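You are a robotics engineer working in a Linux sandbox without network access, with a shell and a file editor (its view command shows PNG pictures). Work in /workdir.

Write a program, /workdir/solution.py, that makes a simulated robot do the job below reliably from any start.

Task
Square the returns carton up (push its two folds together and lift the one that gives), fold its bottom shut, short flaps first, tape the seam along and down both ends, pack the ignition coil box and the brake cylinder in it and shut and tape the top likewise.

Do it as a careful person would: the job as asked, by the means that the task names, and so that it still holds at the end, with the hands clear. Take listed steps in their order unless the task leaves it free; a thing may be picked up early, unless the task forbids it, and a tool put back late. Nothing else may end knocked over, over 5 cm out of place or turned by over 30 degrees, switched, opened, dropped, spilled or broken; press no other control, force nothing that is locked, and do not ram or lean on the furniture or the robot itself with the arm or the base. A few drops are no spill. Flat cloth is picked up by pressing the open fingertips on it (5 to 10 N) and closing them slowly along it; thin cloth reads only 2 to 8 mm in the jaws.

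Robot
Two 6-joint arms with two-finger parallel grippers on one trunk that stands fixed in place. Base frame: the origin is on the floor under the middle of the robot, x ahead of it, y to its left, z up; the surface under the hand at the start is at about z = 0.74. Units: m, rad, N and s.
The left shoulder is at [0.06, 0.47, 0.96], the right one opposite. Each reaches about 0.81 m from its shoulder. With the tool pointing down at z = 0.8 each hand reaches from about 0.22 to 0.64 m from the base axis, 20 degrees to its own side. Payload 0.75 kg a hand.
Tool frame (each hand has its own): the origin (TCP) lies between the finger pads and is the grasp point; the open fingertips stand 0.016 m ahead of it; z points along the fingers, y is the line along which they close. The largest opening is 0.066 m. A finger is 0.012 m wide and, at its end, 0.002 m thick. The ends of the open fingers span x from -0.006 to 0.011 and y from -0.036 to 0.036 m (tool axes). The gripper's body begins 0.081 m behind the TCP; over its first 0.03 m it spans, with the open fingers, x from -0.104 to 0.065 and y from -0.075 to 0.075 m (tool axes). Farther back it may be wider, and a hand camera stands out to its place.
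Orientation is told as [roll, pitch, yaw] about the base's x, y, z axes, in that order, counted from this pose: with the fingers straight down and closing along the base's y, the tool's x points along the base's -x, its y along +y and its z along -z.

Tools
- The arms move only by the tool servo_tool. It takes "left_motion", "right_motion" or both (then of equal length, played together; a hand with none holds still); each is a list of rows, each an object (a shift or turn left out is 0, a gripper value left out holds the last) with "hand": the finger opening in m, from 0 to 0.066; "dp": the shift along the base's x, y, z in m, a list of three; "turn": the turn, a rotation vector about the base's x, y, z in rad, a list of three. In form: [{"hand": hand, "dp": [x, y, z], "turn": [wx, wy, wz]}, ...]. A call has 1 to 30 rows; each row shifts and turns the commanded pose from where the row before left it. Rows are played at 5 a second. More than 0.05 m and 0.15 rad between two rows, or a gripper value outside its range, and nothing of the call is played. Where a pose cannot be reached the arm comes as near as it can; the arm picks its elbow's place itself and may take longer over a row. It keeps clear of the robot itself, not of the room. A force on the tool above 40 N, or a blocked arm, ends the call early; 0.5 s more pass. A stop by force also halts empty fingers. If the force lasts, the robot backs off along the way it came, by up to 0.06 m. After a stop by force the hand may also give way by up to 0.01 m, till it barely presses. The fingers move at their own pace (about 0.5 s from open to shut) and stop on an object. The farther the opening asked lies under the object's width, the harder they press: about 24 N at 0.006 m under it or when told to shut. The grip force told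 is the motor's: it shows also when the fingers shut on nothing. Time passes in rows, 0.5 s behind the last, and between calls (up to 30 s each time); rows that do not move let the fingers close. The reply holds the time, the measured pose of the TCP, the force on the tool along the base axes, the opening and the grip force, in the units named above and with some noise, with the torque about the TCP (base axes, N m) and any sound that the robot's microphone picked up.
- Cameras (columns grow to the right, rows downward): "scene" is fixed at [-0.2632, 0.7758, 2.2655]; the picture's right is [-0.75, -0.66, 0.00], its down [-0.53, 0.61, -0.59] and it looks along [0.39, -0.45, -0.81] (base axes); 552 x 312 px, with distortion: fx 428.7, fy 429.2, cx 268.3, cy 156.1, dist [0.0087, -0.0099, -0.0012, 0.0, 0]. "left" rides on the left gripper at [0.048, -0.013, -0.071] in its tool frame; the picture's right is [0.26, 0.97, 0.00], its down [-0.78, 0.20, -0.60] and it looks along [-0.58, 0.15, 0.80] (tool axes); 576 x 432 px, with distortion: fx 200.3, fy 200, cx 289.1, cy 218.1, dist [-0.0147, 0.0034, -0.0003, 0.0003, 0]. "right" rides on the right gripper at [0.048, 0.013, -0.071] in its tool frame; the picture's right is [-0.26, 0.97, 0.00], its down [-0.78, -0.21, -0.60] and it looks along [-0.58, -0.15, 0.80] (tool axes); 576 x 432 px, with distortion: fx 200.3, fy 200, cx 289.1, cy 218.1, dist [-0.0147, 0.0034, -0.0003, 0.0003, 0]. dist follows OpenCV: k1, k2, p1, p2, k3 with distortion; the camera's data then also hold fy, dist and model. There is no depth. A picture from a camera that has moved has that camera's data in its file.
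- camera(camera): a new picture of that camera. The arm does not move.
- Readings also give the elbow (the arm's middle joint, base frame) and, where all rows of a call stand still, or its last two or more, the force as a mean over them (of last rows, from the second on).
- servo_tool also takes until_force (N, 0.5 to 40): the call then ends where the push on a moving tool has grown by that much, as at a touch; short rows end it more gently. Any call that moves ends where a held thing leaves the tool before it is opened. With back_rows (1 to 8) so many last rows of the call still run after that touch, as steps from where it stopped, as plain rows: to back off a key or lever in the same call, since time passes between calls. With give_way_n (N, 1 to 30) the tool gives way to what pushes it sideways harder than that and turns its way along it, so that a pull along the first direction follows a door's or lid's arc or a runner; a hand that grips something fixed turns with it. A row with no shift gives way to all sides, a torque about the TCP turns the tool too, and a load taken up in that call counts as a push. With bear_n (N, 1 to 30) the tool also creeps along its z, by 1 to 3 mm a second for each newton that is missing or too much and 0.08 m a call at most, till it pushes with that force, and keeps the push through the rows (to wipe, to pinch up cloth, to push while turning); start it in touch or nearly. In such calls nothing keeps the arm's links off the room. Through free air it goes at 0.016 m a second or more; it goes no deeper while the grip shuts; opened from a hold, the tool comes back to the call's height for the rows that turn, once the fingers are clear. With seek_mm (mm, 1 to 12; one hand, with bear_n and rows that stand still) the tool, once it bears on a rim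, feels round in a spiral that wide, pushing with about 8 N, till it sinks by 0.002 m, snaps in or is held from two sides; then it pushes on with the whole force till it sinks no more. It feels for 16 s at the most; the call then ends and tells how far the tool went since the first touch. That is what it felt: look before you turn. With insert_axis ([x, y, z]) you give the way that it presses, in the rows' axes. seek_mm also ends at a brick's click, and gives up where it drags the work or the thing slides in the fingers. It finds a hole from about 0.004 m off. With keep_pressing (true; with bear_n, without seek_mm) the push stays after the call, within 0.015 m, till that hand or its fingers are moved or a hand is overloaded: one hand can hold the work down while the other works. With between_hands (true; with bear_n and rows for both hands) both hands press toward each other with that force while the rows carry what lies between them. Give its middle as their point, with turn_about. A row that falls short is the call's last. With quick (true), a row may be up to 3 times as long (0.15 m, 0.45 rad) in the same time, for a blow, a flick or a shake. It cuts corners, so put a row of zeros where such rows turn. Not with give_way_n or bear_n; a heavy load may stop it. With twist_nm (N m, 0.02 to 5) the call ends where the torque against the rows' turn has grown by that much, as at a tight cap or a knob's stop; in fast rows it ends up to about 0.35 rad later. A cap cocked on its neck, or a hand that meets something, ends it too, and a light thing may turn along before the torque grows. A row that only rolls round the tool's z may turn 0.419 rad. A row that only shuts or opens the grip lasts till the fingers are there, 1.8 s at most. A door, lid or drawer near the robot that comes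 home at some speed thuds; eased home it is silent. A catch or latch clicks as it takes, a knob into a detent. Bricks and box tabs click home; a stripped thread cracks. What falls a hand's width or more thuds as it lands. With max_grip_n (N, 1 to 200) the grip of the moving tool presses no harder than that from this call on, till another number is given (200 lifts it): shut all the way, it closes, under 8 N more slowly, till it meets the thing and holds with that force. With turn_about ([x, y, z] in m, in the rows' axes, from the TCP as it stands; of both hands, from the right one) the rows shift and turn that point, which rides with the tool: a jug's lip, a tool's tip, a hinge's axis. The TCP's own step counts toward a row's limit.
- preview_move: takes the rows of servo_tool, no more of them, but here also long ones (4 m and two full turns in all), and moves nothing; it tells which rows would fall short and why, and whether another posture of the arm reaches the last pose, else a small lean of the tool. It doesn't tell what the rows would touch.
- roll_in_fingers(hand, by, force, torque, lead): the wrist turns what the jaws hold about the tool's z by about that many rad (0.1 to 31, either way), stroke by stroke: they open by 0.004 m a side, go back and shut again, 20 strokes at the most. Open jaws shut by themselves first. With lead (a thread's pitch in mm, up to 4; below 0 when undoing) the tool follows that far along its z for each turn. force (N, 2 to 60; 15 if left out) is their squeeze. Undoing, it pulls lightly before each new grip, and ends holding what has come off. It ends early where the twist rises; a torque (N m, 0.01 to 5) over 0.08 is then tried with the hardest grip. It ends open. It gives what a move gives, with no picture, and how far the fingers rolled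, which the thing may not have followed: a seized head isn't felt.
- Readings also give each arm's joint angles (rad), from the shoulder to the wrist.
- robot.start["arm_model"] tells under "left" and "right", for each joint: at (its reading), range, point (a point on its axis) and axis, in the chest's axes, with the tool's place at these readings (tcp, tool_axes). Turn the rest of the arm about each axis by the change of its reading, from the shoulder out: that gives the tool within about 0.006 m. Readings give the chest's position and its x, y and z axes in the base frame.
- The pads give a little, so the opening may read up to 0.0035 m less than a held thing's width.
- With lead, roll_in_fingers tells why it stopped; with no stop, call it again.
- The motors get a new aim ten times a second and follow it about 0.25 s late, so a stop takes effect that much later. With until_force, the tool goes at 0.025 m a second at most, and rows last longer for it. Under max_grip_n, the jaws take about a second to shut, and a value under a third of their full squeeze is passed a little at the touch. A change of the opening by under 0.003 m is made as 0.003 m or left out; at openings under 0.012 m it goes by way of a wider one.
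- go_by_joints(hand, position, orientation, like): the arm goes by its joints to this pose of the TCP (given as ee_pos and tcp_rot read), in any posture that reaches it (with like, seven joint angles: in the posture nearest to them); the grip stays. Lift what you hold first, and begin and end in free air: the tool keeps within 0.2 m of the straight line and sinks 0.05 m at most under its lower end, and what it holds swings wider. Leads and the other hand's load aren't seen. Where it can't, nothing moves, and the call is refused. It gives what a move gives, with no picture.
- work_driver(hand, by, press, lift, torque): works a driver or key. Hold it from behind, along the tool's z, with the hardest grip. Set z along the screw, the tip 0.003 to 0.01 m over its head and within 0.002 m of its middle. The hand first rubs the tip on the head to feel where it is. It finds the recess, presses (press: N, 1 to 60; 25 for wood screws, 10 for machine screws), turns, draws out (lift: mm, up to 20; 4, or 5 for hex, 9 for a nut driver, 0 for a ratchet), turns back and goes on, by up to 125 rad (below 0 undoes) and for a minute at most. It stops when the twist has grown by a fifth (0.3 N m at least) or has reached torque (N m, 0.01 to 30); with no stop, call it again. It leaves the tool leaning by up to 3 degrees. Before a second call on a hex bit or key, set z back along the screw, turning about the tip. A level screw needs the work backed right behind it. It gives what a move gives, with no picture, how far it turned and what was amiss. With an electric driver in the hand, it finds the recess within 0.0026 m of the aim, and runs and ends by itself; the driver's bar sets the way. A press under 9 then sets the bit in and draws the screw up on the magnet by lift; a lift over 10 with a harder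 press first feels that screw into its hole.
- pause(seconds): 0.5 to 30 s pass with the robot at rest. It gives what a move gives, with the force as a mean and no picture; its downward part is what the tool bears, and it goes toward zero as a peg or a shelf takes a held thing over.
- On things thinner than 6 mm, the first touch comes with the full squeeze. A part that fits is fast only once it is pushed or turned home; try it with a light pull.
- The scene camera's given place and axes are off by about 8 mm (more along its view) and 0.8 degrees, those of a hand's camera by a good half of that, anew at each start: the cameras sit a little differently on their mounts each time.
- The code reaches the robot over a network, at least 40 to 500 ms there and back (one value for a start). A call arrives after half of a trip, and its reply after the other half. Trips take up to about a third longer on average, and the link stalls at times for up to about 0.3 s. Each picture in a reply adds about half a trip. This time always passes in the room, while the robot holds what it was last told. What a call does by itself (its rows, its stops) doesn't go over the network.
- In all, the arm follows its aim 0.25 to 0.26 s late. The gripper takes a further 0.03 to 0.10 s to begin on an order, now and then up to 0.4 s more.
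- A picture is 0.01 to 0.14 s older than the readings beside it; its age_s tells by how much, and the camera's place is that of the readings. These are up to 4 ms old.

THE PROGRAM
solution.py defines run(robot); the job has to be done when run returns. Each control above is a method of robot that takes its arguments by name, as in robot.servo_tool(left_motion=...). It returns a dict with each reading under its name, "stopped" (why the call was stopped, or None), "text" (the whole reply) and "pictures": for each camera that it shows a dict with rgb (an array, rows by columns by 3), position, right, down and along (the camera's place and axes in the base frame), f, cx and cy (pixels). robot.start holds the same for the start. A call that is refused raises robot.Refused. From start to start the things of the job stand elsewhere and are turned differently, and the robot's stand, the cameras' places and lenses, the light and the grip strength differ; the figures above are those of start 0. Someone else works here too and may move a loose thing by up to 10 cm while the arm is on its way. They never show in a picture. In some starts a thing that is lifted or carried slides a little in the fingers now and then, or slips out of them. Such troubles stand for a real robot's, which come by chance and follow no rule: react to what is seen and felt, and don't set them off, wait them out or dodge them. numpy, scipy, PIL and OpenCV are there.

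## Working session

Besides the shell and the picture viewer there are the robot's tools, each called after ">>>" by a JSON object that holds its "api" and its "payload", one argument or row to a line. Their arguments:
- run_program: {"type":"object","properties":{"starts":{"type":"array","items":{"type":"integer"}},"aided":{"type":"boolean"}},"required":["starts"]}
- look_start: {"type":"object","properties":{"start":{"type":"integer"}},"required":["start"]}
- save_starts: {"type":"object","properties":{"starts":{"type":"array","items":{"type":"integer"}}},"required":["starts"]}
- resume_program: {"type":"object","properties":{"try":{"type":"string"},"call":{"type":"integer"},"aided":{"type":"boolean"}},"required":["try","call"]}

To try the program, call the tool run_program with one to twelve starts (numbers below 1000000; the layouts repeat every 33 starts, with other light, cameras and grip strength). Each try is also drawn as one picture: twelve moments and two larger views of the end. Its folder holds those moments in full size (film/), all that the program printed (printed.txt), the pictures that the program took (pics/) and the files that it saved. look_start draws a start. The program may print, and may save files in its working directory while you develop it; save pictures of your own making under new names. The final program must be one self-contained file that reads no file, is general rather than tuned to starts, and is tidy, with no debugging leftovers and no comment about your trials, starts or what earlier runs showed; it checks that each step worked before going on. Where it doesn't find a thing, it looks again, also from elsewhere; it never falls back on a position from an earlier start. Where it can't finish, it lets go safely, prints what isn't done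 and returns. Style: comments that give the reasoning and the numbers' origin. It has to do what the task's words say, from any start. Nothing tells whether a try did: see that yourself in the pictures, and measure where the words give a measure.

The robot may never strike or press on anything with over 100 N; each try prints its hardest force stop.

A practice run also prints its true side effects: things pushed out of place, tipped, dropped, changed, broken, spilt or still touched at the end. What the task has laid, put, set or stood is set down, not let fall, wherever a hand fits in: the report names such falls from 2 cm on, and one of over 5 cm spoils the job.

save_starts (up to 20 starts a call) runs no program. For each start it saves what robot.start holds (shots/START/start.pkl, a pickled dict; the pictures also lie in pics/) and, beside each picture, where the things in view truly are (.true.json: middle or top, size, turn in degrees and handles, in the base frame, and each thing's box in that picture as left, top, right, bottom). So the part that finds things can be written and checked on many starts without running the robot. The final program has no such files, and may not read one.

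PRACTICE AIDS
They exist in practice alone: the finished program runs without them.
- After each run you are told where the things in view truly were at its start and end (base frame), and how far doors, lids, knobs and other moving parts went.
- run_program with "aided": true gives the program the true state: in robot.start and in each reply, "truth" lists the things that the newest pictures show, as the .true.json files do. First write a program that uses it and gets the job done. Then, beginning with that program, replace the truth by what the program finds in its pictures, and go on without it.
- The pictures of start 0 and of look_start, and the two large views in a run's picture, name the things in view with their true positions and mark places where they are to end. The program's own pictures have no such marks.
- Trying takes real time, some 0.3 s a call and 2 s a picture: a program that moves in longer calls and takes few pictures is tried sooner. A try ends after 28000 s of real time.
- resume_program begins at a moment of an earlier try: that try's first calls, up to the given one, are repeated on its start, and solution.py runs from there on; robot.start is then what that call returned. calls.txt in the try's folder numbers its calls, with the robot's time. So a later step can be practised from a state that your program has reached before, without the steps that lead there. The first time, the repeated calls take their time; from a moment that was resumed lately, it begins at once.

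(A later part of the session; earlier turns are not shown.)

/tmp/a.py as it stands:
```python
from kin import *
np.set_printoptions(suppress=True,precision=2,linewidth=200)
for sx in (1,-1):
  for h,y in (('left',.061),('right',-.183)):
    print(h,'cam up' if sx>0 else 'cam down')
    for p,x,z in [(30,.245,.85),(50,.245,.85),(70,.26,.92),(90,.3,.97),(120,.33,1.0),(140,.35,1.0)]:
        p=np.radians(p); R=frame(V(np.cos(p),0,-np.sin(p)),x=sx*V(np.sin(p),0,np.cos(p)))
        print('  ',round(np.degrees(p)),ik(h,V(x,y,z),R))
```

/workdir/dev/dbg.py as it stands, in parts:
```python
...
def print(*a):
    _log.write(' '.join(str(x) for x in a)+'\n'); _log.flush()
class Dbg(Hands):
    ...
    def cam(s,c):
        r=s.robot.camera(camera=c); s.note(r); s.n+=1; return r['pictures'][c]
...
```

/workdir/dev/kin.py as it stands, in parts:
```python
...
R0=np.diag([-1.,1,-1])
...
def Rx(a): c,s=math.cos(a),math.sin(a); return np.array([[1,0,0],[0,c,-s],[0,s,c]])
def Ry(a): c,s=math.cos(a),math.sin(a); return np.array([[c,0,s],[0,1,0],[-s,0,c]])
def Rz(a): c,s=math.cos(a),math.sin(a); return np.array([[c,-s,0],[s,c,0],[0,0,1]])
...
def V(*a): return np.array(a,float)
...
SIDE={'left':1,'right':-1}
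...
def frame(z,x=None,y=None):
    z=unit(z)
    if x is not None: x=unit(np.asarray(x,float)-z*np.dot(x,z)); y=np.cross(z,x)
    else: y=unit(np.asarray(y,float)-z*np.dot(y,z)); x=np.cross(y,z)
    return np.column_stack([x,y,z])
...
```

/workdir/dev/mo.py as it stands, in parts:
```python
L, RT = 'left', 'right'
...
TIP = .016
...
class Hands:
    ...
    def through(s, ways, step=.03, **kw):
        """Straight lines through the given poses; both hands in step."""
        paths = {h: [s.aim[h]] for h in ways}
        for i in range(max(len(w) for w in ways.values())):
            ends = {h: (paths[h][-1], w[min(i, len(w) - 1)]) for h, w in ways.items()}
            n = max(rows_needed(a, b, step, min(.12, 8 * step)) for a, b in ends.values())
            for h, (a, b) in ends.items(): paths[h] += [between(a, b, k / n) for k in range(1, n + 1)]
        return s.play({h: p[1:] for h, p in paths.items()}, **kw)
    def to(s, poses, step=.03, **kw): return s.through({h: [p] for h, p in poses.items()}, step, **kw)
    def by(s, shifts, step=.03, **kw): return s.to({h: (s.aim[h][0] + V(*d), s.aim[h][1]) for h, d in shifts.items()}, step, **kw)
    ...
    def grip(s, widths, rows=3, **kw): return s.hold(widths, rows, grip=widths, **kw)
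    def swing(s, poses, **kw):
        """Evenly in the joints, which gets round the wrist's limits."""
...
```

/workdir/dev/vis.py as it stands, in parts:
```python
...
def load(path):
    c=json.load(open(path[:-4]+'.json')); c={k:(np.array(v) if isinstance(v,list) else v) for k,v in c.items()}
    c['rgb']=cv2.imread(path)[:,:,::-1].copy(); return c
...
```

```bash
cd /workdir && cat dev/kin.py && cat dev/mo.py && cat dev/dbg.py && cat dev/b.sh dev/l.sh dev/show.sh
```

```text
import math
import numpy as np, cv2
from scipy.spatial.transform import Rotation as Rot
R0=np.diag([-1.,1,-1])
def R_of(rpy): return Rot.from_euler('xyz',rpy).as_matrix()@R0
def rpy_of(R): return Rot.from_matrix(R@R0).as_euler('xyz')
def Rx(a): c,s=math.cos(a),math.sin(a); return np.array([[1,0,0],[0,c,-s],[0,s,c]])
def Ry(a): c,s=math.cos(a),math.sin(a); return np.array([[c,0,s],[0,1,0],[-s,0,c]])
def Rz(a): c,s=math.cos(a),math.sin(a); return np.array([[c,-s,0],[s,c,0],[0,0,1]])
def rv(w): return Rot.from_rotvec(w).as_matrix()
def logR(R): return Rot.from_matrix(R).as_rotvec()
def unit(v): v=np.asarray(v,float); return v/np.linalg.norm(v)
def V(*a): return np.array(a,float)
def wrap(a): return (a+np.pi)%(2*np.pi)-np.pi
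SIDE={'left':1,'right':-1}
UP,UPA,FORE,HAND=math.hypot(.3,.05955),math.atan2(.05955,.3),.3,.1999
QLO=V(-3.054,-1.815,.035,-3.054,-1.832,-3.054); QHI=V(3.054,1.221,3.106,3.054,2.199,3.054)
def shoulder(h): return V(.06,.47*SIDE[h],.96)
def fk(h,q,full=False):
    m=-SIDE[h]; A=Rz(m*q[0]); e=shoulder(h)+A@Ry(q[1]+UPA)@V(0,0,UP)
    B=A@Ry(q[1]+q[2]); w=e+B[:,2]*FORE
    R=B@Rz(m*q[3])@Ry(q[4])@Rz(m*q[5]); p=w+R[:,2]*HAND
    return (p,R,e,w) if full else (p,R)
def ik(h,p,R):
    m=-SIDE[h]; w=p-R[:,2]*HAND-shoulder(h); d=np.linalg.norm(w)
    if d>UP+FORE-1e-4 or d<.06: return []
    a=math.atan2(w[1],w[0]); el=math.atan2(math.hypot(w[0],w[1]),w[2])
    up=el-math.acos((UP*UP+d*d-FORE*FORE)/(2*UP*d)); fo=el+math.acos((FORE*FORE+d*d-UP*UP)/(2*FORE*d))
    W=(Rz(a)@Ry(fo)).T@R; out=[]
    for s in (1,-1):
        q5=s*math.acos(max(-1,min(1,W[2,2])))
        q4=math.atan2(s*W[1,2],s*W[0,2]); q6=math.atan2(s*W[2,1],-s*W[2,0])
        q=V(m*a,up-UPA,fo-up+UPA,m*q4,q5,m*q6)
        if np.all(q>=QLO) and np.all(q<=QHI): out.append(q)
    return out
def frame(z,x=None,y=None):
    z=unit(z)
    if x is not None: x=unit(np.asarray(x,float)-z*np.dot(x,z)); y=np.cross(z,x)
    else: y=unit(np.asarray(y,float)-z*np.dot(y,z)); x=np.cross(y,z)
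    return np.column_stack([x,y,z])
def jac(h,q):
    p,R=fk(h,q); J=np.zeros((6,6))
    for j in range(6):
        d=np.array(q,float); d[j]+=1e-6; a,B=fk(h,d); J[:3,j]=(a-p)/1e-6; J[3:,j]=logR(B@R.T)/1e-6
    return J
L, RT = 'left', 'right'
Z = V(0, 0, 1)
TIP = .016
rad = np.radians
class Unreachable(Exception): pass
def load_terms(h, q):
    p, _, e, w = fk(h, q, True); a = -SIDE[h] * q[0]; out = V(math.cos(a), math.sin(a), 0)
    re, rw, rt = ((x - shoulder(h)) @ out for x in (e, w, p))
    g1 = .8 * re + 1.2 * rw + .4 * rt
    sag = V(0, .0223 * g1, .0168 * (rw - re + .4 * (rt - re)), 0, .0075 * (rt - rw), 0)
    return sag, V(.0028, .003 + .0127 * abs(g1), .0071, .0023, .0033, 0)
def solve(h, pose, near):
    qs = [q for q in ik(h, *pose) if q[2] > .4]
    if not qs: raise Unreachable('%s hand at %s' % (h, np.round(pose[0], 3)))
    return min(qs, key=lambda q: abs(q - near).sum())
def between(a, b, f):
    return a[0] + (b[0] - a[0]) * f, rv(logR(b[1] @ a[1].T) * f) @ a[1]
def rows_needed(a, b, step, turn):
    return int(max(np.linalg.norm(b[0] - a[0]) / step, np.linalg.norm(logR(b[1] @ a[1].T)) / turn)) + 1
class Hands:
    def __init__(s, robot):
        s.robot, s.r = robot, robot.start
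        s.q, s.lead, s.sent, s.aim = {}, {}, {}, {}
        for h in SIDE: s.resync(h)
    def pose(s, h): return np.array(s.r[h + '_ee_pos']), R_of(s.r[h + '_tcp_rot'])
    def joints(s, h): return np.delete(s.r[h + '_joint angles'], 2)
    def force(s, h): return np.array(s.r[h + '_contact_force'])
    def width(s, h): return s.r[h + '_width']
    def lag(s, h): return s.pose(h)[0] - s.aim[h][0]
    def resync(s, h, stopped=False):
        s.q[h], s.aim[h], s.lead[h] = s.joints(h), s.pose(h), np.zeros(6)
        s.sent[h] = s.pose(h) if stopped else fk(h, s.q[h] - load_terms(h, s.q[h])[0])
    def call(s, tool, **kw):
        s.r = getattr(s.robot, tool)(**kw); return s.r
    def play(s, paths, grip=None, free=False, **kw):
        n = max(len(p) for p in paths.values())
        plan = {}
        for h, path in paths.items():
            q, lead, plan[h] = s.q[h], s.lead[h], []
            for pose in list(path) + [path[-1]] * (n - len(path)):
                q1 = solve(h, pose, q)
                if abs(q1 - q).max() > 1.2: raise Unreachable('%s wrist would flip at %s' % (h, np.round(pose[0], 3)))
                sag, band = load_terms(h, q1)
                lead = np.clip(lead + 6 * (q1 - q), -band, band); q = q1
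                plan[h].append((fk(h, q + lead - sag), q, lead, pose))
        rows = {h: [] for h in paths}; last = {h: s.sent[h] for h in paths}
        for i in range(n):
            m = max(rows_needed(last[h], plan[h][i][0], .048, .145) for h in paths)
            for h in paths:
                rows[h] += [(between(last[h], plan[h][i][0], k / m), *plan[h][i][1:]) for k in range(1, m + 1)]
                last[h] = plan[h][i][0]
        done = True
        for i in range(0, len(rows[h]), 30):
            args = {}
            for h in paths:
                args[h + '_motion'] = out = []
                for pose, s.q[h], s.lead[h], s.aim[h] in rows[h][i:i + 30]:
                    out.append({'dp': (pose[0] - s.sent[h][0]).tolist(), 'turn': logR(pose[1] @ s.sent[h][1].T).tolist()})
                    s.sent[h] = pose
                if grip and h in grip and i == 0: out[0]['hand'] = float(grip[h])
            r = s.call('servo_tool', **args, **kw)
            if r['stopped'] or 'as far as the arm can' in r['text']:
                for h in paths: s.resync(h, bool(r['stopped']))
                done = False; break
        s.report(paths)
        if done and free:
            for h in paths:
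                p, R = s.pose(h); w = logR(R @ s.aim[h][1].T)
                s.sent[h] = s.sent[h][0] + .7 * s.lag(h), rv(.7 * w) @ s.sent[h][1]
        return done
    def report(s, hands): pass
    def through(s, ways, step=.03, **kw):
        """Straight lines through the given poses; both hands in step."""
        paths = {h: [s.aim[h]] for h in ways}
        for i in range(max(len(w) for w in ways.values())):
            ends = {h: (paths[h][-1], w[min(i, len(w) - 1)]) for h, w in ways.items()}
            n = max(rows_needed(a, b, step, min(.12, 8 * step)) for a, b in ends.values())
            for h, (a, b) in ends.items(): paths[h] += [between(a, b, k / n) for k in range(1, n + 1)]
        return s.play({h: p[1:] for h, p in paths.items()}, **kw)
    def to(s, poses, step=.03, **kw): return s.through({h: [p] for h, p in poses.items()}, step, **kw)
    def by(s, shifts, step=.03, **kw): return s.to({h: (s.aim[h][0] + V(*d), s.aim[h][1]) for h, d in shifts.items()}, step, **kw)
    def hold(s, hands, rows=2, **kw): return s.play({h: [s.aim[h]] * rows for h in hands}, **kw)
    def grip(s, widths, rows=3, **kw): return s.hold(widths, rows, grip=widths, **kw)
    def swing(s, poses, **kw):
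        """Evenly in the joints, which gets round the wrist's limits."""
        ends = {}
        for h, pose in poses.items():
            qs = [q for q in ik(h, *pose) if q[2] > .4 and q[4] * s.q[h][4] > 0]
            if not qs: raise Unreachable('%s hand at %s' % (h, np.round(pose[0], 3)))
            ends[h] = qs[0]
        n = 1
        while True:
            paths = {h: [fk(h, s.q[h] + (q - s.q[h]) * k / n) for k in range(n + 1)] for h, q in ends.items()}
            if all(rows_needed(a, b, .04, .135) == 1 for p in paths.values() for a, b in zip(p, p[1:])) and all(abs(q - s.q[h]).max() / n < .3 for h, q in ends.items()): break
            n += 1 + n // 6
        return s.play({h: p[1:] for h, p in paths.items()}, **kw)
np.set_printoptions(suppress=True,precision=4,linewidth=200)
_log=open('log.txt','w')
def print(*a):
    _log.write(' '.join(str(x) for x in a)+'\n'); _log.flush()
class Dbg(Hands):
    verbose=True; quiet=False
    def __init__(s,robot):
        s.T={}; s.seen=[]; s.n=0; super().__init__(robot); s.note(s.r)
    def note(s,r):
        t=r.get('truth') or []
        for x in t: s.T[x['name'].replace('returns carton ','')]=x
        s.seen=[x['name'].replace('returns carton ','') for x in t]
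    def call(s,tool,**kw):
        r=super().call(tool,**kw); s.note(r); s.n+=1
        x=[l for l in r['text'].split('\n') if l and not l.startswith(('left_','right_','chest','t: ','truth')) and 'joints allow' not in l]
        if x: print('  NOTE',x)
        return r
    def cam(s,c):
        r=s.robot.camera(camera=c); s.note(r); s.n+=1; return r['pictures'][c]
    def state(s):
        T=s.T; o=''
        if 'inside' in s.seen: o+=' c%s y%g'%(str(T['inside']['top']).replace('0.','.').replace(' ',''),T['inside']['yaw']+90)
        for n in ['left wall','right wall','back wall']:
            if n in s.seen: o+=' W%g'%round(T[n]['now'] if n!='back wall' else 180-T[n]['now'],1); break
        for e in ['bottom','top']:
            o+=' '+e[0]+':'+','.join('%s%d'%(w[0],round(T[w+' '+e+' flap']['now'])) for w in ['left','right','front','back'] if w+' '+e+' flap' in s.seen)
        return o
    def report(s,hands):
        if s.quiet: return
        o='#%d t%.0f'%(s.n,s.r['t']); f=lambda v:','.join('%d'%round(x) for x in v)
        for h in hands:
            p,R=s.pose(h); o+=' %s(%s) e%s r%.0f F%s w%.0f'%(h[0].upper(),f(p*1000),f(s.lag(h)*1000),np.degrees(np.linalg.norm(logR(R@s.aim[h][1].T))),f(s.force(h)),s.width(h)*1000)
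        print(o+(s.state() if s.verbose else ''))
#!/bin/bash
cd /workdir/dev; cat kin.py mo.py dbg.py "$@" > ../solution.py; python3 -m py_compile ../solution.py
#!/bin/bash
d=$(ls -d /workdir/runs/* | tail -1); n=$(basename $d | cut -c1-3); for d in /workdir/runs/${n}_*; do echo == $d; cat $d/log.txt $d/printed.txt; tail -1 $d/calls.txt; done
#!/bin/bash
# usage: show.sh runNo cols scale [glob...]  -> prints log, builds view/a.png from the run's pictures
d=$(ls -d runs/$(printf %03d $((10#$1)))_*); cols=${2:-3}; sc=${3:-0.9}; shift 3
if [ $# -eq 0 ]; then f=$(ls $d/pics/*.png | grep -v /000_); else f=""; for g in "$@"; do f="$f $(ls $d/pics/$g*.png)"; done; fi
python3 dev/mont.py view/a.png $cols $sc $f
```

```bash
cd /workdir && ls dev && cat dev/col.py && cat dev/t21.py && cat dev/t17.py && cat dev/sq0.py
```

```text
a.py
b.sh
bot.py
col.py
dbg.py
gunlib.py
kin.py
l.sh
mo.py
mont.py
show.sh
sq0.py
t1.py
t10.py
t11.py
t12.py
t13.py
t14.py
t15.py
t16.py
t17.py
t18.py
t19.py
t2.py
t20.py
t21.py
t22.py
t23.py
t24.py
t3.py
t4.py
t5.py
t6.py
t7.py
t8.py
t9.py
up.py
vis.py
"""Offline clearance model: gripper as sampled convex lumps, carton as boxes."""
from kin import *
from scipy.spatial import cKDTree
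import itertools
def hexa(a,b):
    """lump between two rectangles (x0,x1,y0,y1,z)"""
    return np.array([[r[i],r[j],r[4]] for r in (a,b) for i in (0,1) for j in (2,3)])
def lumps(w,h='right'):
    o={}
    for s in (1,-1):
        y=lambda t0,t1:(s*(w/2+t0),s*(w/2+t1))
        o['tip%+d'%s]=hexa((-.006,.007,*y(0,.002),.016),(-.009,.010,*y(0,.006),.006))
        o['fin%+d'%s]=hexa((-.009,.010,*y(0,.006),.006),(-.027,.027,*y(.003,.026),-.047))
        o['base%+d'%s]=hexa((-.027,.027,*y(.003,.026),-.047),(-.027,.027,*y(-.003,.022),-.081))
    o['rail']=hexa((-.022,.022,-.075,.075,-.081),(-.022,.022,-.075,.075,-.111))
    o['motor']=hexa((-.03,.03,-.033,.033,-.09),(-.035,.035,-.035,.035,-.20))
    o['mount']=hexa((-.09,0,-.032,.032,-.098),(-.104,0,-.032,.032,-.145))
    c=-.013*SIDE[h]
    o['cam']=hexa((.035,.065,c-.015,c+.015,-.072),(.03,.065,c-.015,c+.015,-.11))
    return o
_g=np.array([(a,b,c) for a,b,c in itertools.product(np.linspace(0,1,13),repeat=3) if min(a,b,c)==0 or max(a,b,c)==1])
_W=np.stack([(_g[:,0] if k&4 else 1-_g[:,0])*(_g[:,1] if k&2 else 1-_g[:,1])*(_g[:,2] if k&1 else 1-_g[:,2]) for k in range(8)],1)
def cloud(h,p,R,w,arm=True):
    o={k:(_W@v)@R.T+p for k,v in lumps(w,h).items()}
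    return o
def boxd(P,c,R,half):
    q=np.abs((P-c)@R)-half; return np.linalg.norm(np.maximum(q,0),axis=1)+np.minimum(q.max(1),0)
def carton(c,yaw=0,ang=(0,0,0,0)):
    """standing carton, c = middle of its mouth at the short hinges; ang = left,right,near,far in degrees"""
    Rb=Rz(yaw); o={}
    for n,d,a,hl,off,dz in (('l',V(0,1,0),ang[0],.082,.122,0),('r',V(0,-1,0),ang[1],.082,.122,0),('n',V(-1,0,0),ang[2],.119,.087,.004),('f',V(1,0,0),ang[3],.119,.087,.004)):
        a=np.radians(a); e=np.cross(V(0,0,1),d); u=V(0,0,1)*np.cos(a)-d*np.sin(a); hinge=d*off+V(0,0,dz)
        o['flap '+n]=(c+Rb@(hinge+u*.0425),Rb@np.column_stack([e,u,np.cross(e,u)]),V(hl,.0425,.002))
        o['wall '+n]=(c+Rb@(hinge-V(0,0,.047+dz)),Rb@np.column_stack([e,V(0,0,1),d]),V(hl+.003,.047+dz,.002))
    return o
ROOM={'table':(V(.5,0,.64),np.eye(3),V(1,1,.1)),'platform':(V(-.1,0,.815),np.eye(3),V(.285,.6,.035))}
def clear(cl,obs,lim=.015):
    o=[]
    for n,bx in obs.items():
        for k,P in cl.items():
            d=boxd(P,*bx).min()
            if d<lim: o.append('%s~%s %d'%(k,n,round(d*1000)))
    return o
def hands(a,b):
    best=(9,)
    for k,P in a.items():
        t=cKDTree(P)
        for m,Q in b.items():
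            d=t.query(Q)[0].min()
            if d<best[0]: best=(d,k,m)
    return '%s~%s %d'%(best[1],best[2],round(best[0]*1000))
TIP=.016
Z=V(0,0,1); d=np.radians
def run(robot):
    b=Bot(robot)
    b.cam('scene')
    def box():
        global c,Rb
        c=np.array(b.T['inside']['top'])+V(0,0,.003); Rb=Rz(d(b.T['inside']['yaw']+90))
    box()
    def RT(h,e): return Rb@frame(V(0,-SIDE[h]*np.cos(d(e)),-np.sin(d(e))),x=Z)
    def at(h,s,a,r,y=0,e=55,off=.004,lead=0):
        a=d(a); R=RT(h,e)
        tip=c+Rb@V(s*(.087-r*np.sin(a)+off*np.cos(a)-lead),y,.004+r*np.cos(a)+off*np.sin(a))
        return tip-R[:,2]*TIP,R
    def pr(): print('      ',b.box()[:40])
    b.play({h:b.jpath(h,*at(h,-SIDE[h],12,.13)) for h in SIDE},hand={L:0,Rr:0})
    b.both(at(L,-1,22,.07),at(Rr,1,22,.07))
    for a in [0,-20,-40,-60,-75,-85]:
        b.both(at(L,-1,a,.06,off=-.004),at(Rr,1,a,.06,off=-.004),step=.008); pr()
    robot.pause(seconds=4)
    b.both(at(L,-1,-30,.06),at(Rr,1,-30,.06),step=.01)
    b.both(at(L,-1,-20,.15),at(Rr,1,-20,.15)); pr()
    b.cam('scene'); box()
    b.line(Rr,*at(Rr,1,-55,.14,-.03,40))
    R=Rb@Rx(d(-25))@Ry(d(-18))@R0
    def hold(z): return c+Rb@V(-.01,-.058,z)-R@V(0,-.034,.016),R
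    b.joint(L,*hold(.12),hand={L:.066})
    for z in (.05,.02,.005,-.005,-.012): b.line(L,*hold(z),step=.01)
    pr(); b.cam('scene'); b.cam('left')
    b.line(Rr,*at(Rr,1,-70,.11,-.03,40))
    b.line(Rr,*at(Rr,1,-65,.07,-.03,40))
    for a in [-40,-20,0,15,30,45,58]:
        b.line(Rr,*at(Rr,1,a,.07,-.03,40),step=.008); pr()
    b.cam('scene')
    b.by(L,(-.03,.03,.12)); pr()
    for a in [70,80,90,97]:
        b.line(Rr,*at(Rr,1,a,.06,-.05,40),step=.008); pr()
    b.cam('scene')
TIP=.016
def RP(p,sx=-1):
    p=np.radians(p); return frame(V(np.cos(p),0,-np.sin(p)),x=sx*V(np.sin(p),0,np.cos(p)))
def run(robot):
    b=Bot(robot)
    b.cam('scene')
    yl,yr=.061,-.183
    p0=32
    g=V(.252,0,.86); R=RP(p0)
    b.both((V(.3,.15,1.03),b.cmd[L][1]),(V(.3,-.25,1.03),b.cmd[Rr][1]),quiet=True)
    pre=g-R[:,2]*.07
    b.play({L:b.jpath(L,pre+V(0,yl,.1),R),Rr:b.jpath(Rr,pre+V(0,yr,.1),R)},hand={L:.05,Rr:.05},quiet=True)
    b.both((pre+V(0,yl,0),R),(pre+V(0,yr,0),R),quiet=True)
    b.both((g+V(0,yl,0),R),(g+V(0,yr,0),R),step=.01)
    b.play({L:[b.cmd[L]]*4,Rr:[b.cmd[Rr]]*4},hand={L:0,Rr:0})
    P={L:[],Rr:[]}
    for a in np.arange(3,91,3):
        t=np.radians(a); d=Ry(t)@(g-V(.495,0,.74))
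        x=np.interp(a,[0,45,90],[.252,.29,.37]); q=V(x,0,.74+d[2]+.025*min(1,a/30)); R=RP(p0+a)
        P[L].append((q+V(0,yl+.06*a/90,0),R)); P[Rr].append((q+V(0,yr+.06*a/90,0),R))
    b.play(P); print('   ',b.box())
    for i in range(4):
        b.both((b.cmd[L][0]-V(0,0,.008),R),(b.cmd[Rr][0]-V(0,0,.008),R),step=.004); print('   ',b.box())
    b.play({L:[b.cmd[L]]*3,Rr:[b.cmd[Rr]]*3},hand={L:.04,Rr:.04}); print('   ',b.box())
    b.both((b.cmd[L][0]+V(0,0,.06),RP(90)),(b.cmd[Rr][0]+V(0,0,.06),RP(90))); 
    b.cam('scene'); print('   ',b.box(),b.T['inside'])
    c=np.array(b.T['inside']['top']); yaw=np.radians(b.T['inside']['yaw']+90)
    Rb=Rz(yaw)
    def at(h,a,r):
        s=SIDE[h]; a=np.radians(a); R=Rb@Rx(-s*np.radians(20))@RP(70)
        tip=c+Rb@V(.025,s*(.122-r*np.sin(a)+.004*np.cos(a)),r*np.cos(a)+.004*np.sin(a))
        return tip-R[:,2]*TIP,R
    b.both(at(L,-20,.13),at(Rr,-20,.13),hand={L:0,Rr:0})
    b.both(at(L,-25,.06),at(Rr,-25,.06))
    for a in [-10,0,15,30,45,60,75,90]:
        b.both(at(L,a,.055),at(Rr,a,.055),step=.006); print('      ',b.box()[:40])
    for a in [60,30,0]:
        b.both(at(L,a,.055),at(Rr,a,.055),step=.006)
    for a in [30,60,90,110,125,135,145]:
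        b.both(at(L,a,.055),at(Rr,a,.055),step=.006); print('      ',b.box()[:40])
    b.cam('scene')
    b.both((b.cmd[L][0]+V(0,0.01,.06),b.cmd[L][1]),(b.cmd[Rr][0]+V(0,-.01,.06),b.cmd[Rr][1]),step=.01)
    b.both((b.cmd[L][0]+V(0,0.06,.1),b.cmd[L][1]),(b.cmd[Rr][0]+V(0,-.06,.1),b.cmd[Rr][1]))
    b.cam('scene'); print('   ',b.box(),b.T['inside'])
TIP=.016
def square0(b):
    A=V(.352,.055,.74); B=V(.352,-.185,.743); C=V(.352,-.355,.75)
    t=np.radians(38)
    RL=frame(V(0,-np.sin(t),-np.cos(t)),x=V(0,-1,0)); R1=frame(V(0,np.sin(t),-np.cos(t)),x=V(0,1,0))
    def tcp(tip,R): return tip-R[:,2]*TIP
    b.play({L:b.jpath(L,tcp(A+V(0,.02,.04),RL),RL),Rr:b.jpath(Rr,tcp(C+V(0,-.02,.03),R1),R1)},hand={L:.05,Rr:.05})
    for h in (L,Rr):
        b.by(h,(0,0,-.06),step=.004,until_force=7)
        b.by(h,(0,0,.003))
    b.by(L,(0,-.018,0),step=.005)
    b.by(Rr,(0,.018,0),step=.005)
    for i in range(4): b.by(Rr,(0,.003,0))
    p0=b.cmd[Rr][0]
    for a in [4,8,12,20,30,40,50,60,70,80,90]:
        a=np.radians(a); b.line(Rr,p0+.17*V(0,1-np.cos(a),np.sin(a)),step=.008)
    b.by(Rr,(0,-.06,0.02),step=.008)
    w=.03
    def RR(e): return frame(V(0,np.cos(e),-np.sin(e)),x=V(-1,0,0))
    def tcpR(T1,e): return T1+w/2*V(0,np.sin(e),np.cos(e))-RR(e)[:,2]*TIP
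    e0=np.radians(45)
    B=V(.363,-.184,.744)
    def at(a):
        f=np.radians(a); e=max(e0,f/2); d1=w/(2*np.sin(f/2))+.002 if a>=90 else np.interp(a,[0,15,90],[.01,.02,w*.707+.002])
        T1=B+(.172-np.interp(a,[70,90],[0,.007])-d1)*V(0,-np.cos(f),np.sin(f))+.004*V(0,-np.sin(f),-np.cos(f))*min(1,a/30)
        return tcpR(T1,e),RR(e)
    p,R=at(26)
    b.line(Rr,p+V(0,-.04,.1),hand={Rr:w}); b.joint(Rr,p+V(0,-.04,0),R)
    for a in [26,40,50,60,70,80,90,97,105,110,120,130,140,150]:
        b.line(Rr,*at(a),step=.008)
        if a==97: b.by(L,(0,.10,.2))
    for a in [140,130,120,110,100]: b.line(Rr,at(a)[0]+V(0,-.002,.012),at(a)[1],step=.008)
    b.by(Rr,(0,-.03,0.06),step=.008)
```

View /workdir/start0/pics/000_scene.png

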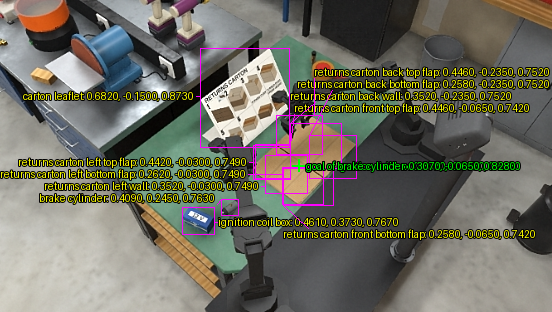

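```bash
cd /workdir && cat dev/a.py; cat dev/gunlib.py; cat dev/t11.py; python3 -c "
import json
d=json.load(open('shots/0/pics/000_scene.true.json'))
for t in d['things']: print({k:v for k,v in t.items() if k!='box'})
"; tail -5 runs/031_start0/log.txt; sed -n 95,105p runs/031_start0/calls.txt
```

```text
from col import *
exec(open('mo.py').read())
np.set_printoptions(suppress=True,precision=2,linewidth=200)
c=V(.337,.008,.9237); d=np.radians
R=Rx(d(-25))@Ry(d(-18))@R0; p=c+V(-.01,-.058,-.004)-R@V(0,-.034,.016); cl=cloud('left',p,R,.066)
def fork(a,dl,r,ins,sx):
    u=V(-np.sin(d(a)),0,np.cos(d(a))); z=-(u*np.cos(d(dl))+V(0,-1,0)*np.sin(d(dl))); R=frame(z,x=sx*u)
    return c+V(.087,-.119+ins,.004)+u*r-z*.016,R
for dl in (45,60,75,90):
  for sx in (1,-1):
    print(dl,sx)
    for a in (-32,0,30,50,65):
        P=fork(a,dl,.05,.035,sx); g=cloud('right',*P,.004); o=carton(c,0,(95,95,-32,a)); o.pop('flap f')
        print('   ',a,ik('right',*P)[:1],hands(cl,g),clear(g,o))
TIP=.016
Z=V(0,0,1)
def gun(b,pr=True):
    g=b.T['red tape gun']; p,R=b.pose(Rr); c=np.array(g['centre']); h=np.array(g['handles'][0])
    d=R.T@unit(c-h); al=math.atan2(d[0],d[2])
    t=b.r['text']; ex=[l for l in t.split('\n') if not (l.startswith(('left','right','chest','t: ','stopped')))]
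    if pr: print('   gun','H',np.round(R.T@(h-p),3),'alpha %.1f'%np.degrees(al),'inpl %.1f'%np.degrees(abs(np.arcsin(d[1]))-.1808),g['foot_top_z'],b.r['right_torque'],np.round(b.q(Rr),1),ex)
    return unit(c-h)
def gpose(c,m,th,lat=0):
    th=np.radians(th); gx=-(np.cos(th)*m+np.sin(th)*Z); gy=-np.sin(th)*m+np.cos(th)*Z
    R=rv(m*lat)@frame(gx,y=-gy)
    return c-R@V(.004,.035,.234),R
def gpose0(c,m,th,lat=0):
    th=np.radians(th); gx=-(np.cos(th)*m+np.sin(th)*Z); gy=-np.sin(th)*m+np.cos(th)*Z
    R=rv(m*lat)@frame(gx,y=gy)
    return c-R@V(0,-.035,.234),R
def run(robot):
    b=Bot(robot); b.verbose=False
    H=V(.472,-.642,.769); R=R_of([0,0,0])
    b.goj(Rr,H+V(0,0,.12),R,1); b.grip(Rr,.05); b.cam(Rr); gun(b)
    b.by(Rr,(0,0,-.08)); b.by(Rr,(0,0,-.06),step=.004,until_force=7); z=b.pose(Rr)[0][2]
    b.by(Rr,(0,0,.022)); b.grip(Rr,0); b.grip(Rr,0); gun(b)
    b.by(Rr,(0.03,0,.32),step=.012); gun(b)
    b.line(Rr,V(.40,-.35,1.08),R); b.line(Rr,V(.40,-.35,1.08),Ry(-np.radians(24))@R); gun(b); b.line(Rr,V(.40,-.35,1.08),R); gun(b); b.cam(Rr)
    b.joint(L,V(.36,.02,.85),frame(V(0,-1,-1),x=V(0,1,-1)),hand={L:.05})
    b.by(L,(0,0,-.06)); b.by(L,(0,0,-.06),step=.004,until_force=7); b.by(L,(0,0,-.006))
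    m=V(0,-1,0); s=np.cross(Z,m)
    c=V(.36,-.14,.80); b.line(Rr,*gpose0(c,m,60)); gun(b); b.line(Rr,*gpose0(c,m,30))
    d=gun(b); print(d@s); b.cam(Rr)
    b.by(Rr,(0,0,-.08),step=.004,until_force=8); d=gun(b); print(d@s); b.cam(L); b.cam(Rr)
    b.by(Rr,(0,0,-.005)); robot.pause(seconds=2)
    for i in range(5):
        b.by(Rr,m*.025,step=.005); gun(b)
    b.cam(Rr); b.cam(L); b.cam('scene')
    for i in range(3):
        b.by(Rr,(0,0,.015),step=.005); gun(b)
    b.cam(Rr); b.cam(L)
{'name': 'returns carton', 'centre': [0.352, -0.065, 0.742], 'size': [0.24, 0.101, 0.004], 'yaw': -90.0, 'tilt': 0, 'foot_top_z': [0.74, 0.743]}
{'name': 'ignition coil box', 'centre': [0.461, 0.373, 0.767], 'size': [0.11, 0.05, 0.055], 'yaw': -166.0, 'tilt': 0, 'foot_top_z': [0.74, 0.795]}
{'name': 'returns carton inside', 'top': [0.307, -0.065, 0.828], 'size': [0.228, 0.158], 'yaw': -90.0}
{'name': 'brake cylinder', 'centre': [0.409, 0.245, 0.763], 'size': [0.092, 0.038, 0.046], 'yaw': 80.0, 'tilt': 0, 'foot_top_z': [0.74, 0.786]}
{'name': 'returns carton left wall', 'centre': [0.352, -0.03, 0.749], 'moves': 'turns', 'axis': [-1.0, 0.0, 0.0], 'pivot': [0.352, -0.115, 0.75], 'now': 2.0, 'shut_open': [90.0, 0.0]}
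{'name': 'returns carton left bottom flap', 'centre': [0.262, -0.03, 0.749], 'handles': [[0.227, -0.057, 0.75]], 'moves': 'turns', 'axis': [0.0, -1.0, 0.03], 'pivot': [0.305, -0.03, 0.749], 'now': 0.0, 'shut_open': [90.0, 0.0]}
{'name': 'returns carton front bottom flap', 'centre': [0.258, -0.065, 0.742], 'handles': [[0.223, -0.026, 0.742]], 'moves': 'turns', 'axis': [0.0, 1.0, 0.0], 'pivot': [0.301, -0.065, 0.742], 'now': 0.0, 'shut_open': [90.0, 0.0]}
{'name': 'returns carton left top flap', 'centre': [0.442, -0.03, 0.749], 'handles': [[0.477, -0.03, 0.749]], 'moves': 'turns', 'axis': [0.0, 1.0, -0.03], 'pivot': [0.399, -0.03, 0.749], 'now': 0.0, 'shut_open': [90.0, 0.0]}
{'name': 'returns carton front top flap', 'centre': [0.446, -0.065, 0.742], 'handles': [[0.481, -0.065, 0.742]], 'moves': 'turns', 'axis': [0.0, -1.0, 0.0], 'pivot': [0.403, -0.065, 0.742], 'now': 0.0, 'shut_open': [90.0, 0.0]}
{'name': 'returns carton back wall', 'centre': [0.352, -0.235, 0.752], 'moves': 'turns', 'axis': [-1.0, 0.0, 0.0], 'pivot': [0.352, -0.355, 0.75], 'now': 178.0, 'shut_open': [90.0, 0.0]}
{'name': 'returns carton back bottom flap', 'centre': [0.258, -0.235, 0.752], 'handles': [[0.223, -0.274, 0.752]], 'moves': 'turns', 'axis': [0.0, -1.0, 0.0], 'pivot': [0.301, -0.235, 0.752], 'now': 0.0, 'shut_open': [90.0, 0.0]}
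{'name': 'returns carton back top flap', 'centre': [0.446, -0.235, 0.752], 'handles': [[0.481, -0.235, 0.752]], 'moves': 'turns', 'axis': [0.0, 1.0, 0.0], 'pivot': [0.403, -0.235, 0.752], 'now': 0.0, 'shut_open': [90.0, 0.0]}
{'name': 'carton leaflet', 'centre': [0.682, -0.15, 0.873], 'size': [0.42, 0.193, 0.265], 'yaw': -90.0, 'tilt': 0, 'foot_top_z': [0.74, 1.005]}
t160 l [0.358 0.082 0.904] e[ -2 -11  11] F[ 5 -9 10] w0.000 r [ 0.353 -0.085  0.902] e[ 0  7 10] F[ 4  7 10] w0.000 L[0.343, 0.125, 0.876] 89.4 b:l132.8,r131.4,f0,b-1.3 t:l0,r-0,f3.4,b0.9
       [0.253, 0.007, 0.876] yaw -92 tilt 90 L[
t162 l [0.354 0.101 0.942] e[ -6  -2 -10] F[ 0 -2 -3] w0.000 r [ 0.35  -0.103  0.943] e[-3 -1 -9] F[ 0  0 -5] w0.000 L[0.34, 0.128, 0.876] 88.8 b:l92.2,r78.2,f0,b-1.3 t:l0,r-0,f1.7,b-0.2
t163 l [0.36  0.161 1.041] e[  0  -1 -11] F[ 0  0 -5] w0.000 r [ 0.353 -0.162  1.045] e[ 0  0 -8] F[ 0 -1 -5] w0.000 L[0.34, 0.128, 0.876] 88.8 b:l73.2,r70.3,f0,b-1.3 t:l0,r-0,f1.6,b-0.1
    [0.25, 0.01, 0.876] yaw -91 tilt 90 L[0.34, 0.128, 0.876] 88.8 b:l73.2,r70.3,f0,b-1.3 t:l0,r-0,f1.6,b-0.1 {'name': 'returns carton inside', 'top': [0.337, 0.008, 0.921], 'size': [0.228, 0.158], 'yaw': -91.0}
95 158.7 s servo_tool
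96 159.7 s servo_tool
97 159.8 s camera
98 161.8 s servo_tool
99 163.2 s servo_tool
100 163.2 s camera
```

```bash
cd /workdir && cat > dev/t25.py <<'EOF'
d=np.radians
def run(robot):
    b=Dbg(robot); b.cam('scene')
    B={}
    def box():
        B['c']=np.array(b.T['inside']['top'])+V(0,0,.003); B['R']=Rz(d(b.T['inside']['yaw']+90))
    box()
    def W(tip,R): R=B['R']@R; return B['c']+B['R']@tip-R[:,2]*TIP,R
    def fork(a,dl=65,r=.05,ins=.035,back=0,dz=0):
        u=V(-np.sin(d(a)),0,np.cos(d(a))); z=-(u*np.cos(d(dl))+V(0,-1,0)*np.sin(d(dl)))
        return W(V(.087,-.119+ins,.004+dz)+u*r-z*back,frame(z,x=u))
    def poke(h,s,a,r,y=0,e=55,off=.004,lead=0):
        a=d(a)
        return W(V(s*(.087-r*np.sin(a)+off*np.cos(a)-lead),y,.004+r*np.cos(a)+off*np.sin(a)),frame(V(0,-SIDE[h]*np.cos(d(e)),-np.sin(d(e))),x=Z))
    b.swing({RT:fork(0,back=.09),L:poke(L,-1,12,.14)},grip={RT:.04,L:0},free=True)
    b.to({RT:fork(0,back=.05)},free=True)
    b.to({RT:fork(0)},step=.012); b.grip({RT:0},4); b.cam('scene'); b.cam(RT)
    b.to({L:poke(L,-1,20,.07)})
    for a in [0,-30,-60,-80]:
        b.to({L:poke(L,-1,a,.06,off=-.004)},step=.01)
    b.hold([L],10)
    b.through({L:[poke(L,-1,-25,.06),poke(L,-1,-10,.13)]},step=.015); b.cam('scene')
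    R=Rx(d(-25))@Ry(d(-18))@R0
    def hold(z): return W(V(-.01,-.058,z)-R@V(0,-.034,0),R)
    b.swing({L:hold(.11)},grip={L:.066},free=True)
    b.to({L:hold(.04)},free=True); b.to({L:hold(-.002)},step=.008); b.cam('scene'); b.cam(L)
    for a0,a1 in [(0,20),(20,40),(40,55),(55,65)]:
        b.through({RT:[fork(a) for a in np.linspace(a0,a1,5)[1:]]})
    b.cam('scene')
    b.by({L:(-.035,.04,.11)},step=.015); b.cam('scene')
EOF
dev/b.sh t25.py
```

```text
(no output)
```

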